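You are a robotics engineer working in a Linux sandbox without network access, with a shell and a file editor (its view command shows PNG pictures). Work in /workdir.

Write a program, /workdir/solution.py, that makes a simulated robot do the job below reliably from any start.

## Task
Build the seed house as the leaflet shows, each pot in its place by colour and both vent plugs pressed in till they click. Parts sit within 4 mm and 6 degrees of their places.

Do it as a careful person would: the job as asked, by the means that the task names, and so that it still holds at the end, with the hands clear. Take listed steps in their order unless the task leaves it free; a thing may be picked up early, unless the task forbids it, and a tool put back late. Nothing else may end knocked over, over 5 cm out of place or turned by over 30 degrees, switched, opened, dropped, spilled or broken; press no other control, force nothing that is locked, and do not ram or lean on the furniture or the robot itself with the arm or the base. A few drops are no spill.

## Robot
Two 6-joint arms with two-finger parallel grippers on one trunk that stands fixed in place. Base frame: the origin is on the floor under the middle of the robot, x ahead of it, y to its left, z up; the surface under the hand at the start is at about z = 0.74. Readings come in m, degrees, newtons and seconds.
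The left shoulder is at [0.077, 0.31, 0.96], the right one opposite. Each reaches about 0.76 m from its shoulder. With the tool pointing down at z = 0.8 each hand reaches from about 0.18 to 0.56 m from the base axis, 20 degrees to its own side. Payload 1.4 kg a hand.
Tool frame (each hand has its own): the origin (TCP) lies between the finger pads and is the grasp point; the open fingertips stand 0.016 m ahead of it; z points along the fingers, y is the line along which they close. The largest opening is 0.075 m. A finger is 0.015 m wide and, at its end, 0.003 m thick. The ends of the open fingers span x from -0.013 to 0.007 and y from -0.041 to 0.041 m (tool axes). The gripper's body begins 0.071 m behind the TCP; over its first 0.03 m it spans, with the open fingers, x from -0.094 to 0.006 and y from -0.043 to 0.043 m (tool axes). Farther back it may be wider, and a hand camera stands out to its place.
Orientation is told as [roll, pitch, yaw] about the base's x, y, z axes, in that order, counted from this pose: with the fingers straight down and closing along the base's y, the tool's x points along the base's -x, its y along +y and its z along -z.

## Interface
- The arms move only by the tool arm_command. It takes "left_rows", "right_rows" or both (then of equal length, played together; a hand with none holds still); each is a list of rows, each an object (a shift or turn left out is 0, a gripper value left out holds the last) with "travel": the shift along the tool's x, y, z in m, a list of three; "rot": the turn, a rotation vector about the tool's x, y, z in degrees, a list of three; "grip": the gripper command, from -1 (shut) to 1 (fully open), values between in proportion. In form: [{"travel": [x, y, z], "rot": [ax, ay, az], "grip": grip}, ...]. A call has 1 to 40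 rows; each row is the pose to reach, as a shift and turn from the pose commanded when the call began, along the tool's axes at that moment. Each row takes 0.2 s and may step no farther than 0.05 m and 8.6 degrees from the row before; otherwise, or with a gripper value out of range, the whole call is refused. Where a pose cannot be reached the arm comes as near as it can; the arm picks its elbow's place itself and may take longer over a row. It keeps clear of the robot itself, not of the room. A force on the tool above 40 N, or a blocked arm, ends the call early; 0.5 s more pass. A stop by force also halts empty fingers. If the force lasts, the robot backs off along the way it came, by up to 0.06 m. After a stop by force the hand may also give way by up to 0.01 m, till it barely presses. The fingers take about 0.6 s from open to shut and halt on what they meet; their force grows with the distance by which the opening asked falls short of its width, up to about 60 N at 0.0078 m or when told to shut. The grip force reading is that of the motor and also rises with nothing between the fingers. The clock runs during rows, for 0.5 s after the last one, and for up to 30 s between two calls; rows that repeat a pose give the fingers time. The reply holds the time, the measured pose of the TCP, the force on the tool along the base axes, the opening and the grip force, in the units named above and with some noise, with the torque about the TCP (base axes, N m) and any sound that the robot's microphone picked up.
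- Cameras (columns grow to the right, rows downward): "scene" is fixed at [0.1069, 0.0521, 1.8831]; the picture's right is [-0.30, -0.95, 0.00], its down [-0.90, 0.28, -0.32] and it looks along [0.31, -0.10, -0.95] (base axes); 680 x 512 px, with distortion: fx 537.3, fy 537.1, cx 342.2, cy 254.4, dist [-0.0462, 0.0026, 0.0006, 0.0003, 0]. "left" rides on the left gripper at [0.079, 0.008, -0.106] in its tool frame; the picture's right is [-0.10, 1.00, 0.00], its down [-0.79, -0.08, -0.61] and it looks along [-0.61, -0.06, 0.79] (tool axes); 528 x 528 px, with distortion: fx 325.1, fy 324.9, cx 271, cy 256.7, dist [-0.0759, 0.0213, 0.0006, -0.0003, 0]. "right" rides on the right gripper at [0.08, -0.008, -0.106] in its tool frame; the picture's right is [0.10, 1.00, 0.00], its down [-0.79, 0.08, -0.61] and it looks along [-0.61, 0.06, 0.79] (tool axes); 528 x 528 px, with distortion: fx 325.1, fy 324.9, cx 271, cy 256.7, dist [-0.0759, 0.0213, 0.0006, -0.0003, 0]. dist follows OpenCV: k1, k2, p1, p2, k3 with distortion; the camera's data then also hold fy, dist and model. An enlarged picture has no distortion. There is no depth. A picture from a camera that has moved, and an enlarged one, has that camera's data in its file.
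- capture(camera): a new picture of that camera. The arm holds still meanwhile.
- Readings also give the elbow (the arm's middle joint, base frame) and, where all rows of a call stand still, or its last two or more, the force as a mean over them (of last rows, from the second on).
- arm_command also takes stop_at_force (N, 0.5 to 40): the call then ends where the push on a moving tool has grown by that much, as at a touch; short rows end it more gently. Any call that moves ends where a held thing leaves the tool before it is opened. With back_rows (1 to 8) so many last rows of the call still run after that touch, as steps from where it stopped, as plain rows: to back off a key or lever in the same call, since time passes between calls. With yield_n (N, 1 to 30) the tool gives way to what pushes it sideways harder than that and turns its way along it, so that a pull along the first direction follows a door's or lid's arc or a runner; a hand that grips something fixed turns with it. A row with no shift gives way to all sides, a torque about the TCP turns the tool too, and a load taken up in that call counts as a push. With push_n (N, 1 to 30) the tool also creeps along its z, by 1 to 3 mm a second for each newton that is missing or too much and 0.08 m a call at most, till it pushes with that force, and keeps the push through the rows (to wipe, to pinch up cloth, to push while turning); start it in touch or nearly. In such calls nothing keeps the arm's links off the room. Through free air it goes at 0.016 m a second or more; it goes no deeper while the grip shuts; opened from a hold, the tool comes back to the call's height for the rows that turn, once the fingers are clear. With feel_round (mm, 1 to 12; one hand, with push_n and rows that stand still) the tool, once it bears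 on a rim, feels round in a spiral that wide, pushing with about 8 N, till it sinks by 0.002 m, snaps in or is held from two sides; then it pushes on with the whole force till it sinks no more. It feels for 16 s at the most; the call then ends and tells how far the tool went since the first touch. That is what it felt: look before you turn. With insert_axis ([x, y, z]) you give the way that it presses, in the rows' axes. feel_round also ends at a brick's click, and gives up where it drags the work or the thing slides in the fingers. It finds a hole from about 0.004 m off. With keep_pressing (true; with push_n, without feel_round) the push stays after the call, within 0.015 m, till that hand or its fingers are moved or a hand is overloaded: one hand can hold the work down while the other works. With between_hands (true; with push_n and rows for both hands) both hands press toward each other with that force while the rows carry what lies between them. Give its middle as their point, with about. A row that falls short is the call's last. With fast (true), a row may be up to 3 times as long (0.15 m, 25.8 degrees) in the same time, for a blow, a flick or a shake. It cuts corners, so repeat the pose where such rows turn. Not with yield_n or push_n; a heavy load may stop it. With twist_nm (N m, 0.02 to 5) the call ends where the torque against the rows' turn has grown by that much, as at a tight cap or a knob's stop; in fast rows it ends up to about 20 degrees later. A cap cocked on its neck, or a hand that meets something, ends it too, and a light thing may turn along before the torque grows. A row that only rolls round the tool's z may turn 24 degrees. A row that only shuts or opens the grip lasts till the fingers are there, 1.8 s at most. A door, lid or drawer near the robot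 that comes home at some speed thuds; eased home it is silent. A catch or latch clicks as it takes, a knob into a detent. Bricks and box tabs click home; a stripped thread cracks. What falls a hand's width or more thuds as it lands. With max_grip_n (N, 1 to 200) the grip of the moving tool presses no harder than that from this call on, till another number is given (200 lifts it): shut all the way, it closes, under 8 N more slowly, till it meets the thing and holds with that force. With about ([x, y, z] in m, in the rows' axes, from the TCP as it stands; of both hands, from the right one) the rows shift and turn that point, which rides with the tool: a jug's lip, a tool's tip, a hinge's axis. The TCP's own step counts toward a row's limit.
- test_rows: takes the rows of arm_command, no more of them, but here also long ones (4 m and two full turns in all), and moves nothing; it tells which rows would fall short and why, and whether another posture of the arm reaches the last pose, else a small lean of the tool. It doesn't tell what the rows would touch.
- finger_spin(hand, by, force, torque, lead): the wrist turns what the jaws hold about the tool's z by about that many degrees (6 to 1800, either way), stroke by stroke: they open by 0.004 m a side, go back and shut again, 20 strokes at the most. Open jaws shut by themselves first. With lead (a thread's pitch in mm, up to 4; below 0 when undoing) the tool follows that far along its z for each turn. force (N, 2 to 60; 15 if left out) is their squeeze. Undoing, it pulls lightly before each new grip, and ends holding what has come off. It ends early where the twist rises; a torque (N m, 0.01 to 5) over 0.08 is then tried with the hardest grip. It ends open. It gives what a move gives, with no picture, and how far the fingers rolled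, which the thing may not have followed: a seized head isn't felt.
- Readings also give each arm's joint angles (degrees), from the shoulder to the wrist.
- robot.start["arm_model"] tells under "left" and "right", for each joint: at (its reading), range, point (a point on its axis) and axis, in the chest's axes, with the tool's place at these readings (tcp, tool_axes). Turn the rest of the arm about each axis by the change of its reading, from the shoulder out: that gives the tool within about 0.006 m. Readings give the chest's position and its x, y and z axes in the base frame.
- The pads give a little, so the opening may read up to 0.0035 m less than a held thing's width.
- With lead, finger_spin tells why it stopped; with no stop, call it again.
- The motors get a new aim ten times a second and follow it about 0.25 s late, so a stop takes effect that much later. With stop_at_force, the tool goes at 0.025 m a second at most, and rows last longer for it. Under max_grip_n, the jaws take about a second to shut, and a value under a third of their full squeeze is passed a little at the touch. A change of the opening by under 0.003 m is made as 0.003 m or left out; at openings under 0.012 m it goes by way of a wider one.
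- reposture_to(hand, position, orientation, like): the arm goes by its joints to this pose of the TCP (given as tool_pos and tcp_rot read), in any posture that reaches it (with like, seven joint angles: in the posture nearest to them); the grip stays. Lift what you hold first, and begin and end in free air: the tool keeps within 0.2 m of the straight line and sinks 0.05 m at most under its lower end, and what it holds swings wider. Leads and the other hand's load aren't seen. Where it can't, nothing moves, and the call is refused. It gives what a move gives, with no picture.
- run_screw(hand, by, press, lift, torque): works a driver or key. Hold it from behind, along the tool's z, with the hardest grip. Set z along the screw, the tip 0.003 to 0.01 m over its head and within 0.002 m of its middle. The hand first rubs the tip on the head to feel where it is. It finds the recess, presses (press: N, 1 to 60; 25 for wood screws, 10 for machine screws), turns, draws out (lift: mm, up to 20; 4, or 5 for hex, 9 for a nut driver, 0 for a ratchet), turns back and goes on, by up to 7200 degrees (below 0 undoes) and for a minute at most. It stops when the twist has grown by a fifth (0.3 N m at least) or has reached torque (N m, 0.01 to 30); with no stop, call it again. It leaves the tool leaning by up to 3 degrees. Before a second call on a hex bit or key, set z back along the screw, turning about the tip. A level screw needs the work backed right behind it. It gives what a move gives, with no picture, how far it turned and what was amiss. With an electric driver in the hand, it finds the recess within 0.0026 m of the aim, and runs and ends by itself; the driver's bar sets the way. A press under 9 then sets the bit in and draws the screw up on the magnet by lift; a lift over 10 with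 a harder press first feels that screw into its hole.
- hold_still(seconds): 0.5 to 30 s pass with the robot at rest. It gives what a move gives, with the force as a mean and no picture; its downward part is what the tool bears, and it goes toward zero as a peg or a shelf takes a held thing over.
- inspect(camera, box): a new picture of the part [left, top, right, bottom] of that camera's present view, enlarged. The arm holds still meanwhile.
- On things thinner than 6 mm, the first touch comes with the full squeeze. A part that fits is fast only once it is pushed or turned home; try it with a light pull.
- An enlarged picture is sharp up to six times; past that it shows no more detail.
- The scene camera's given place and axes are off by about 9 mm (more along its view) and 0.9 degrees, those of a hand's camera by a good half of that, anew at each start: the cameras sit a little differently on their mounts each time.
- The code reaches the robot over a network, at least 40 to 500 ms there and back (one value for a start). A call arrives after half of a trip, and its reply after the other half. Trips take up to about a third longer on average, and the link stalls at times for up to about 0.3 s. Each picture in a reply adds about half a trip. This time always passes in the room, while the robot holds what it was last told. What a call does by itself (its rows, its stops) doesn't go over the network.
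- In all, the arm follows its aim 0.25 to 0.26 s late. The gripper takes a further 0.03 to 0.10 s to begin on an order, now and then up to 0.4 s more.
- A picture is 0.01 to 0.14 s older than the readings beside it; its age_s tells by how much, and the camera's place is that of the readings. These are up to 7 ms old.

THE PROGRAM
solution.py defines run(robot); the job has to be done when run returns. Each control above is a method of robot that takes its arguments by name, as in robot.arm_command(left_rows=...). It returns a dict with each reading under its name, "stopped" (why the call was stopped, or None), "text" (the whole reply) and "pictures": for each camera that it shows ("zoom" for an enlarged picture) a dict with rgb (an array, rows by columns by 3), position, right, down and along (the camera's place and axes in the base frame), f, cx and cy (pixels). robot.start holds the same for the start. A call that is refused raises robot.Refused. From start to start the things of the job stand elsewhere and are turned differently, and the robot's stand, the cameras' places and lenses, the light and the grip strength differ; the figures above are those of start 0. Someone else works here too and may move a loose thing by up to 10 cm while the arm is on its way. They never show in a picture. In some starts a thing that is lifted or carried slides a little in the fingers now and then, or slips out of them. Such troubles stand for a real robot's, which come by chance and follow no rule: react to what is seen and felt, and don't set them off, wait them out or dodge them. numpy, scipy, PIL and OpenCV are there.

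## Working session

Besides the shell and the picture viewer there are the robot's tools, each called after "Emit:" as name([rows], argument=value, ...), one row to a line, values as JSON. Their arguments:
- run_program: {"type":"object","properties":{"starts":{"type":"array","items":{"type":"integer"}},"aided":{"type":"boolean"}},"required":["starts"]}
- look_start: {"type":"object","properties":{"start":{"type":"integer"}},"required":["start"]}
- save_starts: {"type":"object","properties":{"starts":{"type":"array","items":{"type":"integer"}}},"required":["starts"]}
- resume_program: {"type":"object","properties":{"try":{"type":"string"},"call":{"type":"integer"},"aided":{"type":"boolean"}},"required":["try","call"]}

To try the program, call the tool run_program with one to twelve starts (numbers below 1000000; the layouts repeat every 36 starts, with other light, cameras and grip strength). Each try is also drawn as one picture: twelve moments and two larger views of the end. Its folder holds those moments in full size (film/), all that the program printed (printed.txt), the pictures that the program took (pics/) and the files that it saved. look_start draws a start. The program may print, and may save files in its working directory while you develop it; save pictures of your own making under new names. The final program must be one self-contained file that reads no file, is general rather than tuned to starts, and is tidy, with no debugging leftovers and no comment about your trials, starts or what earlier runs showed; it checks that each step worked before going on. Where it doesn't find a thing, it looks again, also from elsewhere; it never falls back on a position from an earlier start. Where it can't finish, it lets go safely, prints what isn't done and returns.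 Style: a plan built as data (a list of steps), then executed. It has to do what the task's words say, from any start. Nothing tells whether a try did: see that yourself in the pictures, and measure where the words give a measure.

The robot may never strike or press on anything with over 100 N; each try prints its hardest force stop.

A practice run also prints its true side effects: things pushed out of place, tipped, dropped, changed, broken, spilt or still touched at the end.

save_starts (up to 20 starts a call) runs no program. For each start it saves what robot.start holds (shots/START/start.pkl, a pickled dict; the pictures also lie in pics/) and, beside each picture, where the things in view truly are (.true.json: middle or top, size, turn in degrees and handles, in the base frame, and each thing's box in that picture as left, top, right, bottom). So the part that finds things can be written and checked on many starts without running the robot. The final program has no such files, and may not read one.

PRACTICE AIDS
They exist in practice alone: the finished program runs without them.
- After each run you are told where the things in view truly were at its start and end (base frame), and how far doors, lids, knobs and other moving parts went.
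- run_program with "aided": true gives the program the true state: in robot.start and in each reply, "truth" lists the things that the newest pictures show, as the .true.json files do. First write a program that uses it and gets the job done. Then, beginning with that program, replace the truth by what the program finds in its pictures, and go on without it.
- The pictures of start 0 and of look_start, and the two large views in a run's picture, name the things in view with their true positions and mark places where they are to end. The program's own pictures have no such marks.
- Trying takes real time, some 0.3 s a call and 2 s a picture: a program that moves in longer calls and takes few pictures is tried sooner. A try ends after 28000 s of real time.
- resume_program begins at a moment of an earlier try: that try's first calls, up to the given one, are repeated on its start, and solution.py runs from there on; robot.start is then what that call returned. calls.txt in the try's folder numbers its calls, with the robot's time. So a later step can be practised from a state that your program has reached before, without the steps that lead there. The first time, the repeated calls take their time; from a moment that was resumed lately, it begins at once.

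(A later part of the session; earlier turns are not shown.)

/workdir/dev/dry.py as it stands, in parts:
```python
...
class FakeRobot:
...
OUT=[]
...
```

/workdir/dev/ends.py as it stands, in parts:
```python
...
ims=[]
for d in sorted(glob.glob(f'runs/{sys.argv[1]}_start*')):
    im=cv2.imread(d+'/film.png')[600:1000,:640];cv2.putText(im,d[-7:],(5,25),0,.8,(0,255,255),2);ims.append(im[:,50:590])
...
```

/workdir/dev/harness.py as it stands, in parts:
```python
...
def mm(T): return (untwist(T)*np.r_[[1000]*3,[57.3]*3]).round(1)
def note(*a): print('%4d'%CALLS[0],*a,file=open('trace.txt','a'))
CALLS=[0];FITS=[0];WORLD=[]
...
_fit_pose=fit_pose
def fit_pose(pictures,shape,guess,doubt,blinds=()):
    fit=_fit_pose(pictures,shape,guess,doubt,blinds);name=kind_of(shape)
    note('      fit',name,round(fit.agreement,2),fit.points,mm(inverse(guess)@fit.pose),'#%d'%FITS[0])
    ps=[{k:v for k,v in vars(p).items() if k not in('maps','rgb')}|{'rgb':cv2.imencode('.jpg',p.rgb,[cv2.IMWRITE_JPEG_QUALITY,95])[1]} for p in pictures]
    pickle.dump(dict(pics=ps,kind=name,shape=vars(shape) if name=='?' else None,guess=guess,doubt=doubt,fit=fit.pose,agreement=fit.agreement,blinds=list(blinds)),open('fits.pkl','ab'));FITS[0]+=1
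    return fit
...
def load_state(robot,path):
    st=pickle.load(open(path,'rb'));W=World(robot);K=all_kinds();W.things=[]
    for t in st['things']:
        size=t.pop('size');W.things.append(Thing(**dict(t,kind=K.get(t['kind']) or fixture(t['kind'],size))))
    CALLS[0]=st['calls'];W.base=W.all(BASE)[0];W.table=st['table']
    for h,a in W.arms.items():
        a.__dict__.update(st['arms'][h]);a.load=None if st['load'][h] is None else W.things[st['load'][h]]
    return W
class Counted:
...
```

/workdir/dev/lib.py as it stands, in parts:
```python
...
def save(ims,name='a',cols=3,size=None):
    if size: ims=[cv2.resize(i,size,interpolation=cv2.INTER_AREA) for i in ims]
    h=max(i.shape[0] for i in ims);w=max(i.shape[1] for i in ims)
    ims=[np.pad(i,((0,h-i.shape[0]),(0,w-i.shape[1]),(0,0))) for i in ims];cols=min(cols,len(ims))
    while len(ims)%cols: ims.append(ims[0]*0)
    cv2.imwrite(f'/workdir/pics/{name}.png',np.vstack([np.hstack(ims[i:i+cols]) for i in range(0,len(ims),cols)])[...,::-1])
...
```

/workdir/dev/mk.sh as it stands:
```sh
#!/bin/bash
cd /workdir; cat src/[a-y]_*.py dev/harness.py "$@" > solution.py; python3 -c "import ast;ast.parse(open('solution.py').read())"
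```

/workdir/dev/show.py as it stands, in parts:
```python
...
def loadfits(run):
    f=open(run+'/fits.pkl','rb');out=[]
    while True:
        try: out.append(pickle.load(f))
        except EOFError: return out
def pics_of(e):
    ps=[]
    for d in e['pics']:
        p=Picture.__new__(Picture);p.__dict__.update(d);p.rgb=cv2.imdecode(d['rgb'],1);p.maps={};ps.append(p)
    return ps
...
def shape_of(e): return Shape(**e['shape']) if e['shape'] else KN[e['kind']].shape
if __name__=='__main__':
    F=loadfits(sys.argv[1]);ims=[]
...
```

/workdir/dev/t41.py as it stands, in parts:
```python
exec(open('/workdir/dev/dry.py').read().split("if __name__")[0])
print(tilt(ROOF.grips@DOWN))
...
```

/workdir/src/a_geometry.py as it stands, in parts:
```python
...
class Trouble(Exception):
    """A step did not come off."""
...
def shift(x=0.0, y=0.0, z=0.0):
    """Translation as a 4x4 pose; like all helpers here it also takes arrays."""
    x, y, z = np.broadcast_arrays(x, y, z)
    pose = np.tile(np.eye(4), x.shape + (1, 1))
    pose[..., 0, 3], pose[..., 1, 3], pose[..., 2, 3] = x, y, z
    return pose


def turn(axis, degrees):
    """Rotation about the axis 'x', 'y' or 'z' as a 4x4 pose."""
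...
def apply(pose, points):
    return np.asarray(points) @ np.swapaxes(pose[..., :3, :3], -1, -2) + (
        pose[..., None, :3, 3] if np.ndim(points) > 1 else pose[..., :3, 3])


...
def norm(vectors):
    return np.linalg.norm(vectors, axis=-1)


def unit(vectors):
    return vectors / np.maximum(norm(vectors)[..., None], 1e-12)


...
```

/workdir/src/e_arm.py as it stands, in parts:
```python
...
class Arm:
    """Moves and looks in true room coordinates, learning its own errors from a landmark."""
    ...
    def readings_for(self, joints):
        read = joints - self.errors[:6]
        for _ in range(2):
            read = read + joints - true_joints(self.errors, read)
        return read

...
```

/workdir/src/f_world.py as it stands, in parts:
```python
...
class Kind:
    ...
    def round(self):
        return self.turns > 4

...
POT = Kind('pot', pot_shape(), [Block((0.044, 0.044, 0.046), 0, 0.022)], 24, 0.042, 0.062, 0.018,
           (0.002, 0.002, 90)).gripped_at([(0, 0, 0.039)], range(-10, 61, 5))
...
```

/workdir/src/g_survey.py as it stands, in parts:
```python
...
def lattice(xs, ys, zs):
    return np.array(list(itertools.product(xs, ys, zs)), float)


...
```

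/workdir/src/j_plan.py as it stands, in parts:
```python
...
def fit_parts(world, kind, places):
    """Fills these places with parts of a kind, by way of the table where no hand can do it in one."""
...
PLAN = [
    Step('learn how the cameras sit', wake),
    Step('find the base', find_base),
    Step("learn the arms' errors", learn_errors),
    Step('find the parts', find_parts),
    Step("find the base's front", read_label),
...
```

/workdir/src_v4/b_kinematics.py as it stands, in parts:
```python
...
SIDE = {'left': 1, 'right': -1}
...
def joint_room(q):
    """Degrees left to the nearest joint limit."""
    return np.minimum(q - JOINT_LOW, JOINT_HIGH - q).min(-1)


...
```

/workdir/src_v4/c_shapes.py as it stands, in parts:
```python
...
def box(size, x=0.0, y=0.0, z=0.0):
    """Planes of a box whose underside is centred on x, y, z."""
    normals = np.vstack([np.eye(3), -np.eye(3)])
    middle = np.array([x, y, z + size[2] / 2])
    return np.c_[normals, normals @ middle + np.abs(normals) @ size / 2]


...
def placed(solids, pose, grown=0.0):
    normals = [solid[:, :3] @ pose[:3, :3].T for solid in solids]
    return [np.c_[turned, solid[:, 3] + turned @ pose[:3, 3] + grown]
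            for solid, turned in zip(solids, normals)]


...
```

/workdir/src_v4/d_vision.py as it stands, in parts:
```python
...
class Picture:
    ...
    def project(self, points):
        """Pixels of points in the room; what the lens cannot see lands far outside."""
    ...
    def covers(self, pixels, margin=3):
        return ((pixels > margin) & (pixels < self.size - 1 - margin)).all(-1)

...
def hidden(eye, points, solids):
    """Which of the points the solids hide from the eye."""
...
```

View /workdir/pics/a.png

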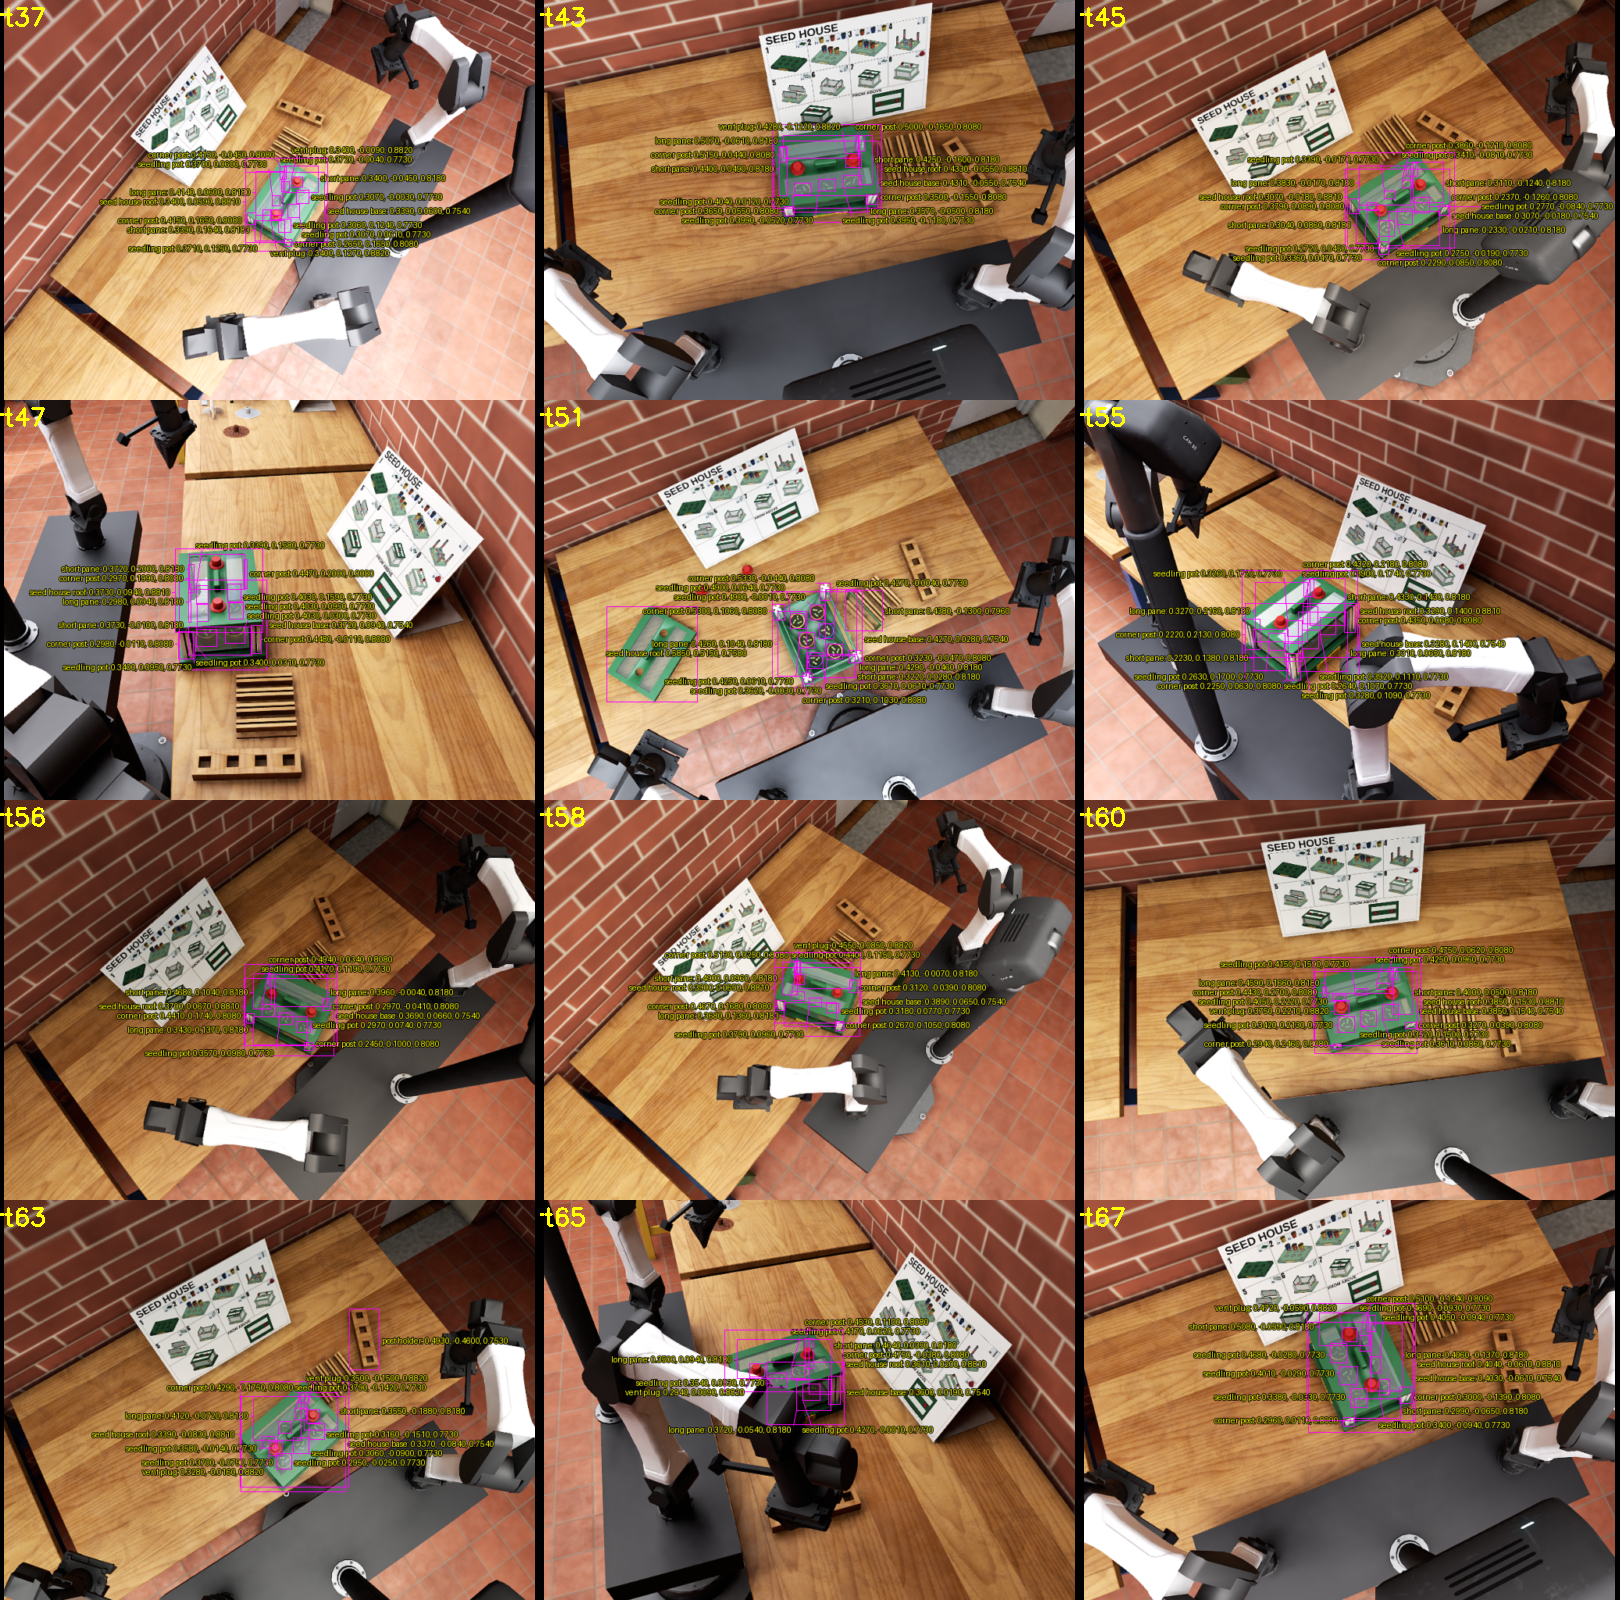

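```bash
cd /workdir; cat > dev/colours.py <<'E'
exec(open('/workdir/dev/show.py').read().split("if __name__")[0])
def warp(p,T,xs,ys):
    X,Y=np.meshgrid(xs,ys);u=p.project(apply(T,np.c_[X.ravel(),Y.ravel(),0*X.ravel()])).reshape(*X.shape,2)
    return cv2.remap(p.rgb,u[...,0].astype('f4'),u[...,1].astype('f4'),cv2.INTER_CUBIC)
def best(P,pts,normal,blind=()):
    def sc(p):
        e=p.pose[:3,3];d=e-pts.mean(0)
        return np.mean(p.covers(p.project(pts))&~hidden(e,pts,list(p.blinds)+list(blind)))**6*max(unit(d)@normal,0)**2*p.focal[0]/norm(d)
    return max(P,key=sc)
ims=[]
for d in sorted(glob.glob(f'runs/{sys.argv[1]}_start*')):
    F=loadfits(d);st=pickle.load(open(max(glob.glob(d+'/s*.pkl'),key=lambda f:int(f.split('/s')[-1][:-4])),'rb'))
    pose={t['kind']:t['pose'] for t in st['things']};L=pose['leaflet'];B=pose['base']
    tr=open(d+'/trace.txt').read();import re
    n0=int(re.search(r'#(\d+)',tr[tr.index('STEP stand the posts'):]).group(1));n1=int(re.search(r'#(\d+)',tr[tr.index('STEP put the roof'):]).group(1)) if 'STEP put the roof' in tr else len(F)
    P=[pics_of(e)[0] for e in F[2:n0][::2]];Q=[pics_of(e)[0] for e in F[n0:n1] if e['kind']=='base']
    p=best(P,apply(L,lattice([0,.05,.1],np.linspace(-.1,.1,5),[0])),L[:3,2])
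    a=warp(p,L@turn('z',-90),np.linspace(-.12,.12,300),np.linspace(.135,.0,170))
    T=B@shift(z=.056);q=best(Q,apply(T,lattice([-.08,0,.08],[-.05,.05],[0])),np.array([0,0,1.]))
    b=warp(q,T,np.linspace(-.11,.11,220),np.linspace(.065,-.065,130))
    T=B@shift(0,-.095,.014)@turn('x',90);face=apply(T,lattice(np.linspace(-.1,.1,7),[0],[0]))
    R=[pics_of(e)[0] for e in F if e['kind']=='base' and norm((e['guess']-B)[:3,3])<.005]
    q=best(R,face,T[:3,2],[s for k in('rack',) for s in placed([box((.2,.13,.1))],pose[k])])
    c=warp(q,T,np.linspace(-.11,.11,220),np.linspace(.02,-.02,40))
    im=np.hstack([a,np.vstack([b,c])]);cv2.putText(im,d.split('start')[1],(3,18),0,.6,(255,0,255),2);ims.append(im)
save(ims,'a',3)
E
python3 dev/colours.py 034
```

```text
(no output)
```

View /workdir/pics/a.png

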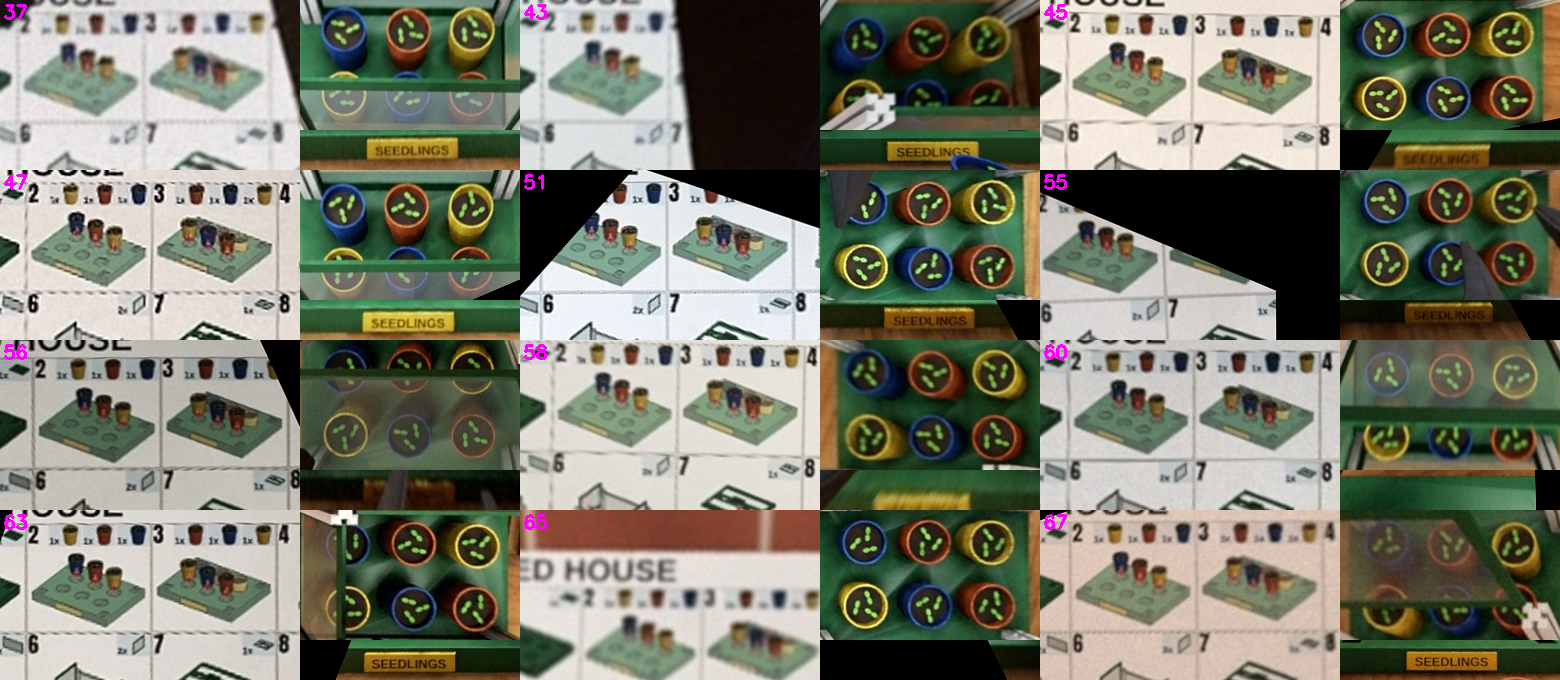

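```bash
cd /workdir; python3 - <<'E'
import pickle,glob,numpy as np
for d in sorted(glob.glob('runs/034_*')):
    st=pickle.load(open(max(glob.glob(d+'/s*.pkl'),key=lambda f:int(f.split('/s')[-1][:-4])),'rb'));B=[t['pose'] for t in st['things'] if t['kind']=='base'][0]
    print(d[-2:],B[:2,3].round(3),round(np.degrees(np.arctan2(B[1,0],B[0,0]))),end=' | ')
E
echo; for s in 43 45 67 63; do echo == $s; grep -v "STATE" runs/034_start$s/trace.txt | grep -B4 -A1 "  ! " | grep -v " fit " | cut -c1-330 | head -24; done
```

```text
37 [0.337 0.058] -90 | 43 [ 0.433 -0.057] -94 | 45 [ 0.309 -0.021] -88 | 47 [0.373 0.095] -90 | 51 [0.424 0.028] 1 | 55 [0.326 0.139] 1 | 56 [0.369 0.066] 21 | 58 [0.39  0.062] -162 | 60 [0.384 0.154] 99 | 63 [ 0.335 -0.082] -81 | 65 [0.359 0.019] 9 | 67 [ 0.402 -0.062] -179 | 
== 43
  72 TAKE orange pot right cost 0.36 lean 0 [0.31 0.15] -> [ 0.46 -0.06  0.75]
  76   closed 0.0418 off [ 0.1 -0.1  1.3  0.3 -0.2  0.1]
  79   ! arm_command None ['right hand out of reach, approached as far as the arm can: row 24 (row 24: joint 6 at its end (1 is at the shoulder); short by 0.03 m and 8.0 degrees)']
  80   TROUBLE the right arm fell short: out of reach
--
  88 TAKE orange pot right cost 0.26 lean 0 [ 0.23 -0.01] -> [ 0.46 -0.06  0.75]
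  92   closed 0.0418 off [ 2.7 -2.7  2.3 -0.4 -0.3  0.1]
  96   ! arm_command None ['right hand out of reach, approached as far as the arm can: row 16 (row 16: joint 6 at its end (1 is at the shoulder); short by 0.026 m and 6.0 degrees)']
  97   TROUBLE the right arm fell short: out of reach
--
 105 TAKE orange pot right cost 0.26 lean 0 [ 0.24 -0.01] -> [ 0.46 -0.06  0.75]
 109   closed 0.0418 off [ 2.5 -2.5  2.8 -0.7 -0.2 -0.1]
 113   ! arm_command None ['right hand out of reach, approached as far as the arm can: row 19 (row 19: joint 6 at its end (1 is at the shoulder); short by 0.015 m and 3.0 degrees)']
 114   TROUBLE the right arm fell short: out of reach
--
 829   SEATED plug [ 0.1  1.7  1.7 -0.5 -0.2 -0. ]
 829 STEP press the plugs till they click cpu 126
 842   ! arm_command None ['heard: snap']
 844   CLICK
 853   ! arm_command None ['heard: snap']
 855   CLICK
== 45
 174    obs [ 0.8 -0.8  7.5  0.1 -0.6 -0.6] new [ 0.  -0.3 -0.1] miss [-1.2 -1.  -0. ] 
 176    obs [ 1.8 -0.7  7.7  0.1 -1.  -0.6] new [-0.  0.  0.] miss [-0.7 -0.9 -0. ] 
 177   ! arm_command None ["left hand out of reach, approached as far as the arm can: row 1 (row 1: the arm would meet the robot's body; short by 0.011 m and 2.0 degrees)"]
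 178   TROUBLE the left arm fell short: out of reach
--
 574   SEATED plug [ 0.2  0.1  0.9 -0.4  0.   0. ]
 574 STEP press the plugs till they click cpu 114
 583   ! arm_command None ['heard: snap']
 585   CLICK
 593   ! arm_command None ['heard: snap']
 595   CLICK
== 67
  56 TAKE blue pot right cost 0.35 lean 10 [ 0.21 -0.08] -> [ 0.47 -0.09  0.75]
  61   closed 0.0418 off [ 2.9  2.9  2.1  0.4 -0.4 -0.2]
  64   ! arm_command None ['right hand out of reach, approached as far as the arm can: row 25 (row 25: joint 6 at its end (1 is at the shoulder); short by 0.007 m and 4.0 degrees)']
  65   TROUBLE the right arm fell short: out of reach
--
 674   SEATED plug [-0.5 -0.4  1.9 -0.3 -0.1  0. ]
 674 STEP press the plugs till they click cpu 112
 689   ! arm_command None ['heard: snap']
 691   CLICK
 700   ! arm_command None ['heard: snap']
 702   CLICK
== 63
 415 TAKE roof left cost 0.04 lean 15 [0.49 0.44] -> [ 0.34 -0.08  0.86]
 420   closed 0.0137 off [ 0.4 -0.   1.  -0.1  0.1 -0.1]
 424   ! arm_command None ["right hand out of reach, approached as far as the arm can: row 11 (row 11: the arm would meet the robot's body; short by 0.011 m and 3.0 degrees)"]
 425   TROUBLE the right arm fell short: out of reach
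--
 580   SEATED plug [-0.   1.1  1.6 -0.2 -0.1 -0. ]
 580 STEP press the plugs till they click cpu 112
 590   ! arm_command None ['heard: snap']
 592   CLICK
 600   ! arm_command None ['heard: snap']
 602   CLICK
```

```bash
cd /workdir; cat > /tmp/a.py <<'E'
exec(open('/workdir/dev/show.py').read().split("if __name__")[0])
st=pickle.load(open('shots/7/start.pkl','rb'))
for h in SIDE: print([j['range'] for j in st['arm_model'][h]['joints']] if 'joints' in st['arm_model'][h] else st['arm_model'][h])
for s,c in ((43,'s72'),(67,'s56'),(45,None),(63,'s415')):
    if c:
        st=pickle.load(open(f'runs/034_start{s}/{c}.pkl','rb'));print(s,{h:a['errors'][:6].round(1) for h,a in st['arms'].items()})
E
python3 /tmp/a.py; sed -n 76,88p runs/034_start43/calls.txt; grep -v STATE runs/034_start43/trace.txt | sed -n '/^  72 TAKE/,/^ 135/p' | grep -v " fit " | cut -c1-140;  grep -v STATE runs/034_start45/trace.txt | grep TAKE | head -8
```

```text
{'at': [41.34, 11.87, 0.0, 83.63, 84.91, 89.31, 41.01], 'range': [[-148.0, 173.0], [-88.0, 118.0], [0.0, 0.0], [2.0, 175.0], [-88.0, 88.0], [2.0, 178.0], [-118.0, 118.0]], 'point': [[0.06, 0.3, -0.0409], [0.075, 0.2868, 0.0], [0.075, 0.2868, 0.0], [0.1158, 0.2509, 0.2584], [0.3032, 0.086, 0.2946], [0.3325, 0.0603, 0.2203], [0.3023, 0.0862, 0.1853]], 'axis': [[0.0, 0.0, -1.0], [0.6605, 0.7508, 0.0], [0.0, 0.0, 0.0], [0.6605, 0.7508, 0.0], [0.6605, 0.7508, 0.0], [0.7508, -0.6605, -0.007], [0.0132, 0.0044, 0.9999]], 'slides': [False, False, False, False, False, False, False], 'tcp': [0.2566, 0.0859, 0.0549], 'tool_axes': [[-0.9999, 0.0057, 0.0132], [0.0056, 1.0, -0.0045], [-0.0132, -0.0044, -0.9999]]}
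{'at': [13.07, 8.87, 0.0, 93.05, 77.39, 89.88, 12.83], 'range': [[-148.0, 173.0], [-88.0, 118.0], [0.0, 0.0], [2.0, 175.0], [-88.0, 88.0], [2.0, 178.0], [-118.0, 118.0]], 'point': [[0.06, -0.3, -0.0409], [0.0795, -0.2955, 0.0], [0.0795, -0.2955, 0.0], [0.1191, -0.2862, 0.2608], [0.3647, -0.2293, 0.2689], [0.4041, -0.2201, 0.1954], [0.366, -0.2289, 0.1596]], 'axis': [[0.0, 0.0, 1.0], [-0.2261, 0.9741, 0.0], [0.0, 0.0, 0.0], [-0.2261, 0.9741, 0.0], [-0.2261, 0.9741, 0.0], [-0.974, -0.2261, -0.0119], [0.0112, 0.0047, -0.9999]], 'slides': [False, False, False, False, False, False, False], 'tcp': [0.3234, -0.2285, 0.0282], 'tool_axes': [[-0.9999, -0.0041, -0.0112], [-0.0041, 1.0, 0.0047], [0.0112, 0.0047, -0.9999]]}
43 {'left': array([ 0.7, -0. ,  0. , -2.9, -1.7,  4.8]), 'right': array([-1.1,  0. ,  0.1,  1.3,  2.4,  0.5])}
67 {'left': array([-0.1,  0.1,  0.1, -1.1,  2.2, -1.9]), 'right': array([-0.1,  0. ,  0.1,  1.7,  0.2, -0.6])}
63 {'left': array([ 1.1,  0.2,  0.1,  2.3, -3. ,  3.7]), 'right': array([-0.1,  0. ,  0. , -2.8, -0. ,  3.1])}
76 212.5 s arm_command
77 215.1 s arm_command
78 215.6 s capture
79 222.2 s arm_command
80 223.4 s reposture_to
81 224.9 s hold_still
82 226.4 s hold_still
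83 235.0 s arm_command
84 235.4 s capture
85 238.3 s arm_command
86 239.9 s arm_command
87 242.4 s arm_command
88 242.9 s capture
  72 TAKE orange pot right cost 0.36 lean 0 [0.31 0.15] -> [ 0.46 -0.06  0.75]
  76   closed 0.0418 off [ 0.1 -0.1  1.3  0.3 -0.2  0.1]
  79   ! arm_command None ['right hand out of reach, approached as far as the arm can: row 24 (row 24: joint 6 at its end (1 is at the shoul
  80   TROUBLE the right arm fell short: out of reach
  85   let go [0.8, 0.1, 6.0] [-0.   1.4  0.7 -2.   0.2 -0.6]
  88 TAKE orange pot right cost 0.26 lean 0 [ 0.23 -0.01] -> [ 0.46 -0.06  0.75]
  92   closed 0.0418 off [ 2.7 -2.7  2.3 -0.4 -0.3  0.1]
  96   ! arm_command None ['right hand out of reach, approached as far as the arm can: row 16 (row 16: joint 6 at its end (1 is at the shoul
  97   TROUBLE the right arm fell short: out of reach
 102   let go [-0.5, -2.2, 6.4] [ 0.2  1.7  0.3 -1.3  0.1 -0.5]
 105 TAKE orange pot right cost 0.26 lean 0 [ 0.24 -0.01] -> [ 0.46 -0.06  0.75]
 109   closed 0.0418 off [ 2.5 -2.5  2.8 -0.7 -0.2 -0.1]
 113   ! arm_command None ['right hand out of reach, approached as far as the arm can: row 19 (row 19: joint 6 at its end (1 is at the shoul
 114   TROUBLE the right arm fell short: out of reach
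 119   let go [-0.5, -3.9, 5.7] [ 0.2  1.7  0.3 -1.4  0.5 -0.7]
 122 TAKE orange pot right cost 0.26 lean 0 [ 0.24 -0.01] -> [ 0.46 -0.06  0.75]
 126   closed 0.042 off [ 2.3 -2.3  2.7 -0.6 -0.3  0.1]
 130    obs [-2.7  2.3 18.4 -0.   0.1 -0.4] new [ 0.1 -0.1 -0.1] miss [-0.1  4.6 -0. ] 
 134    obs [-2.  -0.8  3.9 -0.8  0.2  0.2] new [ 0.  -0.1 -0. ] miss [-0.7  0.4  0. ] 
 135    dip [-4.3, -2.7, 0.3]
  56 TAKE orange pot left cost 0.01 lean 0 [0.25 0.16] -> [0.19 0.6  0.74]
  76 TAKE blue pot left cost 0.23 lean 0 [0.35 0.33] -> [0.34 0.04 0.75]
  93 TAKE orange pot left cost 0.23 lean 0 [0.42 0.27] -> [ 0.34 -0.02  0.75]
 109 TAKE yellow pot left cost 0.24 lean 0 [0.41 0.36] -> [ 0.34 -0.08  0.75]
 129 TAKE yellow pot left cost 0.24 lean 0 [0.26 0.34] -> [0.27 0.04 0.75]
 145 TAKE blue pot left cost 0.26 lean 0 [0.27 0.25] -> [ 0.28 -0.02  0.75]
 161 TAKE orange pot left cost 0.26 lean 0 [0.19 0.6 ] -> [ 0.28 -0.09  0.75]
 187 TAKE orange pot left cost 0.37 lean 0 [0.33 0.3 ] -> [ 0.28 -0.09  0.75]
```

```bash
cd /workdir; cat > dev/redo.py <<'E'
__name__='x'
exec(open('/workdir/dev/dry.py').read())
exec(open('/workdir/dev/harness.py').read().replace('def note(*a)','def note0(*a)').replace("def fit_pose(","def fit_pose0(")+"\ndef note(*a): pass")
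def state(run,name):
    s=int(run.split('start')[1]);return load_state(FakeRobot(s if s%36<24 else 0),f'/workdir/runs/{run}/{name}.pkl')
E
cat > /tmp/a.py <<'E'
exec(open('/workdir/dev/redo.py').read())
np.set_printoptions(precision=1)
_f=Arm.follow
def follow(self,paths,*a,**k):
    print(self.side,[ (p[0],p[-1]) for p in paths][0][0],*[p[-1] for p in paths],'room',min(joint_room(self.readings_for(p)).min() for p in paths).round(1));_f(self,paths,*a,**k)
Arm.follow=follow
for run,n in (('034_start43','s88'),('034_start67','s56')):
    W=state(run,n);print(run);OUT.clear()
    try: fit_parts(W,POT,PLAN[6].places[1:2] if '43' in run else PLAN[6].places[:1])
    except Trouble as t: print(t)
    print(OUT)
E
python3 /tmp/a.py
```

```text
034_start43
right [ 61.6  34.3  97.2  48.6  -0.2 -13.4] [ 61.5  32.4  98.8  49.    0.1 -13.5] room 40.3
right [ 61.6  32.4  98.8  49.    0.1 -13.5] [ 61.5  34.  100.1  46.1   0.1 -13.4] [ 61.5  37.5 102.1  40.6   0.1 -13.4] room 40.3
right [ 61.6  37.5 102.1  40.6   0.1 -13.4] [ 61.6  32.9  99.3  48.    0.1 -13.4] room 41.3
right [ 61.7  32.9  99.3  48.    0.1 -13.4] [26.  51.5 55.5 73.   0.  75.3] [26.  53.1 61.8 65.1  0.  75.3] room 16.3
right [26.1 53.1 61.8 65.1  0.  75.3] [26.  54.3 64.1 61.6  0.  75.3] room 24.2
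right [26.1 54.3 64.1 61.6  0.  75.3] [26.  55.8 65.8 58.4  0.  75.3] room 27.8
right [26.1 55.8 65.8 58.4  0.  75.3] [26.1 52.7 61.  66.2  0.  75.3] room 23.1
['poR0.3/0']
034_start67
left [-17.1  45.2  76.3  61.7 -47.4  65.8] [ 40.  -5. 108.  65.   0.   0.] room 21.9
right [-39.9  -4.5 108.1  64.8   0.2   0.2] [ 53.7  28.7 108.4  52.8   1.5   8.6] room 24.8
right [ 53.6  28.7 108.4  52.8   1.5   8.6] [ 53.8  30.1 110.3  49.5   1.5   8.6] [ 53.9  33.3 113.4  43.1   1.5   8.8] room 36.9
right [ 53.8  33.3 113.4  43.1   1.5   8.8] [ 53.8  27.8 111.   51.1   1.5   8.8] room 38.6
right [ 53.6  27.8 111.   51.1   1.5   8.8] [ 53.6  23.3 107.3  59.3   1.5   8.8] [18.5 50.4 69.6 62.2  9.8 77.2] room 27.4
right [18.4 50.4 69.6 62.2  9.8 77.2] [18.5 52.  71.4 58.8  9.8 77.2] room 27.4
right [18.4 52.  71.4 58.8  9.8 77.2] [18.5 53.8 72.7 55.8  9.8 77.2] room 30.8
right [18.4 53.8 72.7 55.8  9.8 77.2] [17.4 50.6 68.1 63.7  9.7 76.2] room 25.9
['poR0.4/10']
```

```bash
cd /workdir; cat > dev/t1.py <<'E'
_send=Arm.send
def send(self,aims,opening=None):
    note('send',self.side,self.aim.round(),np.array(aims)[::4].round().tolist())
    try: _send(self,aims,opening)
    finally: note('  read',self.read.round(),self.reply[self.side+'_joint angles'])
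Arm.send=send
_reset=Arm.reset_aim
def reset_aim(self): note(self.reply['text']);_reset(self)
Arm.reset_aim=reset_aim
def run(robot):
    W=load_state(Counted(robot),'/workdir/runs/034_start43/s72.pkl')
    def stop(*a): raise Trouble('stop')
    globals()['work_in']=stop
    try: fit_parts(W,POT,PLAN[6].places)
    except Trouble as t: print(t)
E
dev/mk.sh dev/full.py dev/t1.py; grep -n " 7[0-3] " runs/034_start43/trace.txt | cut -c1-100
```

```text
48:  52       fit pot 0.92 73 [ 3.2 -1.8  0.   0.  -0.   0. ] #41
75:  72       fit base 0.84 191 [-0.3 -1.2  2.  -0.   0.   0.3] #53
76:  72       fit pot 0.96 75 [ 0.7  0.1 -0.2 -0.3  0.3  0. ] #54
77:  72   SEATED blue pot [ 0.7  0.1 -0.2 -0.3  0.3  0. ]
78:  72 TAKE orange pot right cost 0.36 lean 0 [0.31 0.15] -> [ 0.46 -0.06  0.75]
79:  72 STATE s72
141: 155       fit base 0.73 70 [ 0.7 -0.3 -0.2 -0.1 -0.1  0.1] #84
154: 165       fit pot 0.9 72 [-0.4 -0.6 -0.2  0.1  0.6  0. ] #88
155: 167       fit pot 0.92 71 [ 0.  -0.1 -0.  -0.1 -0.1 -0. ] #89
158: 170       fit pot 0.92 71 [ 0.1 -0.  -0.1 -0.  -0.1  0. ] #91
183: 188       fit base 0.66 73 [ 0.7 -1.6 -0.6 -0.  -0.2 -0. ] #104
202: 206       fit pot 0.74 72 [-0.  -0.1  0.  -0.1  0.  -0. ] #113
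288: 300       fit base 0.7 71 [ 0.8 -0.3 -0.6  0.  -0.1 -0.2] #158
302: 311       fit base 0.7 73 [ 0.4 -0.9 -0.2 -0.   0.  -0.1] #165
```

Emit:
resume_program(try="034_start43", call=72)

```text
start 43: the program ran to its end; ended at 224 s after 8 calls; force stops 0; side effects: sh pot5 is still touched; picture: runs/035_start43/film.png
truly, at the start (base frame, m): seed house base middle [0.431, -0.055, 0.754], turned -94.0 degrees; seedling pot middle [0.281, -0.023, 0.763], turned -51.0 degrees; seedling pot middle [0.426, 0.122, 0.763], turned -54.0 degrees; seedling pot middle [0.221, 0.137, 0.763], turned 135.0 degrees; seedling pot middle [0.4, 0.238, 0.763], turned 42.0 degrees; seedling pot middle [0.322, 0.219, 0.763], turned 4.0 degrees; seedling pot middle [0.305, 0.146, 0.763], turned 115.0 degrees; corner post middle [0.394, -0.433, 0.808], turned -73.0 degrees; corner post middle [0.444, -0.418, 0.808], turned -73.0 degrees; corner post middle [0.344, -0.449, 0.808], turned -73.0 degrees; corner post middle [0.295, -0.464, 0.808], turned -73.0 degrees; long pane middle [0.45, -0.342, 0.796], turned 3.0 degrees; long pane middle [0.448, -0.306, 0.796], turned 3.0 degrees; short pane middle [0.446, -0.27, 0.796], turned 3.0 degrees; short pane middle [0.444, -0.234, 0.796], turned 3.0 degrees; seed house roof middle [0.374, 0.447, 0.758], turned 70.0 degrees
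truly, at the end (base frame, m): seed house base middle [0.431, -0.055, 0.754], turned -94.0 degrees; seedling pot middle [0.468, 0.005, 0.773], turned -145.0 degrees; seedling pot middle [0.426, 0.122, 0.763], turned -54.0 degrees; seedling pot middle [0.221, 0.137, 0.763], turned 135.0 degrees; seedling pot middle [0.4, 0.238, 0.763], turned 42.0 degrees; seedling pot middle [0.322, 0.219, 0.763], turned 4.0 degrees; seedling pot middle [0.507, -0.138, 0.968], turned 58.0 degrees; corner post middle [0.394, -0.433, 0.808], turned -73.0 degrees; corner post middle [0.444, -0.418, 0.808], turned -73.0 degrees; corner post middle [0.344, -0.449, 0.808], turned -73.0 degrees; long pane middle [0.45, -0.342, 0.796], turned 3.0 degrees; long pane middle [0.448, -0.306, 0.796], turned 3.0 degrees; short pane middle [0.446, -0.27, 0.796], turned 3.0 degrees; short pane middle [0.444, -0.234, 0.796], turned 3.0 degrees; seed house roof middle [0.374, 0.447, 0.758], turned 70.0 degrees; vent plug middle [0.653, 0.079, 0.752], turned -13.0 degrees
the right arm fell short: out of reach
```

```bash
cd /workdir; grep -v STATE runs/035_start43/trace.txt | cut -c1-420 | tail -32; cat dev/harness.py | grep -n "def load_state" 
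```

```text
  75   read [ 57.  63.  55.  61.  -2. 101.] [57.2, 62.7, 0.0, 54.9, 61.1, 92.1, 101.0]
  75 send right [ 57.  64.  55.  61.  -2. 100.] [[57.0, 64.0, 55.0, 61.0, -2.0, 100.0]]
  76   read [ 57.  63.  55.  61.  -2. 101.] [57.2, 63.1, 0.0, 54.5, 61.4, 92.1, 100.8]
  76   closed 0.0415 off [-0.4  0.4  3.2  0.4 -0.4 -0. ]
  76 send right [ 57.  64.  55.  61.  -2. 100.] [[57.0, 62.0, 53.0, 63.0, -2.0, 100.0], [57.0, 60.0, 50.0, 69.0, -2.0, 100.0]]
  77   read [ 57.  61.  50.  68.  -2. 101.] [57.2, 61.0, 0.0, 50.0, 68.3, 92.1, 100.6]
  78       fit pot 0.92 84 [-2.3  3.2  4.7  0.2  0.2  0. ] #1
  78 send right [ 57.  60.  50.  69.  -2. 100.] [[59.0, 59.0, 48.0, 70.0, -3.0, 100.0], [67.0, 54.0, 39.0, 76.0, -6.0, 96.0], [64.0, 51.0, 41.0, 76.0, -6.0, 98.0], [51.0, 45.0, 48.0, 75.0, -5.0, 102.0], [34.0, 38.0, 56.0, 74.0, -4.0, 107.0], [20.0, 32.0, 63.0, 73.0, -4.0, 111.0], [17.0, 32.0, 67.0, 71.0, -4.0, 118.0], [26.0, 38.0, 79.0, 59.0, -2.0, 150.0], [31.0, 41.0, 87.0, 52.0, -1.0, 169.0]]
  79   ! arm_command None ['right hand out of reach, approached as far as the arm can: row 26 (row 26: joint 6 at its end (1 is at the shoulder); short by 0.022 m and 5.0 degrees)']
  79 time_s: 222.5
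left_tool_pos: [0.2474, 0.4577, 0.9853]
left_tcp_rot: [0.8, -10.2, 44.3]
left_force: [1.6, 0.7, -0.9]
left_wrist_torque: [-0.01, -0.06, 0.05]
left_grip_width: 0.0751
left_grip_force: 0.1
left_joint angles: [-39.8, -5.6, 0.0, 107.8, 67.8, 91.6, 4.4]
left_elbow: [0.0549, 0.2961, 1.2228]
right_tool_pos: [0.5045, -0.1381, 0.9775]
right_tcp_rot: [11.3, 1.0, -100.6]
right_force: [0.0, -0.6, 1.8]
right_wrist_torque: [-0.1, 0.06, 0.04]
right_grip_width: 0.0415
right_grip_force: 51.1
right_joint angles: [16.8, 31.5, 0.0, 66.0, 72.0, 94.3, 117.1]
right_elbow: [0.2111, -0.2542, 1.1851]
right hand out of reach, approached as far as the arm can: row 26 (row 26: joint 6 at its end (1 is at the shoulder); short by 0.022 m and 5.0 degrees)
right joints allow a turn about the tool's z of: [0.0, -80.0]
chest position: [0.0001, 0.0, 0.9598]
chest axes: [[1.0, 0.0, 0.0], [0.0, 1.0, 0.0], [0.0, 0.0, 1.0]]
  80   TROUBLE the right arm fell short: out of reach
  80   read [ 17.  32.  66.  72.  -4. 117.] [16.7, 31.4, 0.0, 66.0, 72.1, 94.5, 117.1]
19:def load_state(robot,path):
```

```bash
cd /workdir; for s in 43; do grep -v "STATE" runs/034_start$s/trace.txt | grep -B1 -A3 "not where" | grep -v "^--" | cut -c1-110 | head -40; done; for s in 56 55 37 47; do echo == $s; grep -v "STATE" runs/034_start$s/trace.txt | grep -B2 "not where" | cut -c1-110;  grep FOUND runs/034_start$s/trace.txt; done
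```

```text
 363       fit long pane 0.3 111 [  0.1 -12.1  -0.1   0.2   0.   -3.6] #196
 363   TROUBLE the long pane is not where it was
 367       fit long pane 0.81 266 [ 2.6 -1.   0.4  0.4  0.2  0. ] #197
 367   FOUND long pane [0.448, -0.309, 0.746] 0.0
 367 TAKE long pane right cost 0.81 lean 45 [ 0.45 -0.31] -> [ 0.51 -0.06  0.77]
 369       fit long pane 0.4 125 [ -0.1 -13.1   0.   -0.3  -0.   -2.7] #198
 369   TROUBLE the long pane is not where it was
 373       fit long pane 0.74 247 [-5.4  0.5 -0.5 -0.3  0.5 -0. ] #199
 373   FOUND long pane [0.442, -0.309, 0.746] 1.0
 373 TAKE long pane right cost 1.39 lean 40 [ 0.44 -0.31] -> [ 0.51 -0.06  0.77]
 375       fit long pane 0.26 144 [ 9.1 -8.8  0.5 -0.3  0.1 -4. ] #200
 375   TROUBLE the long pane is not where it was
 379       fit long pane 0.7 261 [ 3.  -2.2  0.3 -0.  -0.1 -0.1] #201
 379   FOUND long pane [0.445, -0.311, 0.746] 1.0
 379 TAKE long pane right cost 1.93 lean 40 [ 0.45 -0.31] -> [ 0.51 -0.06  0.77]
 381       fit long pane 0.23 107 [-3.8 -9.1 -0.4  0.4 -0.  -3.3] #202
 381   TROUBLE the long pane is not where it was
 385       fit long pane 0.87 222 [-2.5 -1.3 -0.  -0.6  0.  -0.1] #203
 385   FOUND long pane [0.443, -0.312, 0.746] 1.0
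 385 TAKE long pane right cost 2.51 lean 45 [ 0.44 -0.31] -> [ 0.51 -0.06  0.77]
 387       fit long pane 0.35 151 [  1.3 -11.5   0.    0.    0.   -4. ] #204
 387   TROUBLE the long pane is not where it was
 391       fit long pane 0.67 255 [ 1.3  3.9  0.2  0.6 -0.1  0.1] #205
 391   FOUND long pane [0.444, -0.309, 0.746] 1.0
 391 TAKE long pane right cost 3.04 lean 40 [ 0.44 -0.31] -> [ 0.51 -0.06  0.77]
 393       fit long pane 0.37 135 [ 4.6 -8.8  0.4 -0.   0.  -5.5] #206
 393   TROUBLE the long pane is not where it was
 397       fit long pane 0.67 257 [ 0.7 -2.6 -0.   0.1 -0.   0.1] #207
 397   FOUND long pane [0.445, -0.311, 0.746] 1.0
 397 TAKE long pane right cost 3.58 lean 45 [ 0.44 -0.31] -> [ 0.51 -0.06  0.77]
 399       fit long pane 0.33 127 [-2.7 -9.8 -0.3  0.1 -0.1 -3.3] #208
 399   TROUBLE the long pane is not where it was
 403       fit long pane 0.74 256 [ 1.1 -1.1  0.3 -0.3 -0.3 -0.4] #209
 403   FOUND long pane [0.446, -0.312, 0.747] 0.0
 403 TAKE long pane right cost 4.05 lean 30 [ 0.45 -0.31] -> [ 0.51 -0.06  0.77]
 568       fit short pane 0.32 97 [-0.4 -9.6 -0.1  0.3 -0.  -3.6] #306
 568   TROUBLE the short pane is not where it was
 572       fit short pane 0.58 187 [  7.  -14.8   0.3   0.3   0.1  -5.2] #307
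 574       fit short pane 0.66 187 [  4.7 -13.8   0.3   0.2  -0.1  -5.2] #308
 574   FOUND short pane [0.449, -0.286, 0.746] 0.0
== 56
 495 TAKE plug left cost 0.28 lean 10 [0.53 0.42] -> [0.43 0.09 0.87]
 499       fit plug 0.2 140 [22.9 18.5  0.9 -0.  -0.   0. ] #255
 499   TROUBLE the plug is not where it was
 505   FOUND plug [0.448, 0.42, 0.74] 0.0
== 55
 617   CLICK
 620       fit plug 0.39 206 [-4.1  0.4  1.   0.  -0.1  0. ] #361
 620   TROUBLE the plug is not where it was
 624   FOUND plug [0.396, 0.147, 0.869] 0.0
== 37
 670   CLICK
 674       fit plug 0.41 180 [ 1.2 -0.5 -0.3  0.  -0.   0. ] #403
 674   TROUBLE the plug is not where it was
 678   FOUND plug [0.34, -0.01, 0.869] 0.0
== 47
 743 TAKE roof left cost 0.05 lean 15 [0.53 0.54] -> [0.37 0.1  0.86]
 746       fit roof 0.26 224 [ 4.4 -9.8 -0.1 -0.1 -0.2 -3.5] #414
 746   TROUBLE the roof is not where it was
 750   FOUND roof [0.513, 0.599, 0.74] 0.0
```

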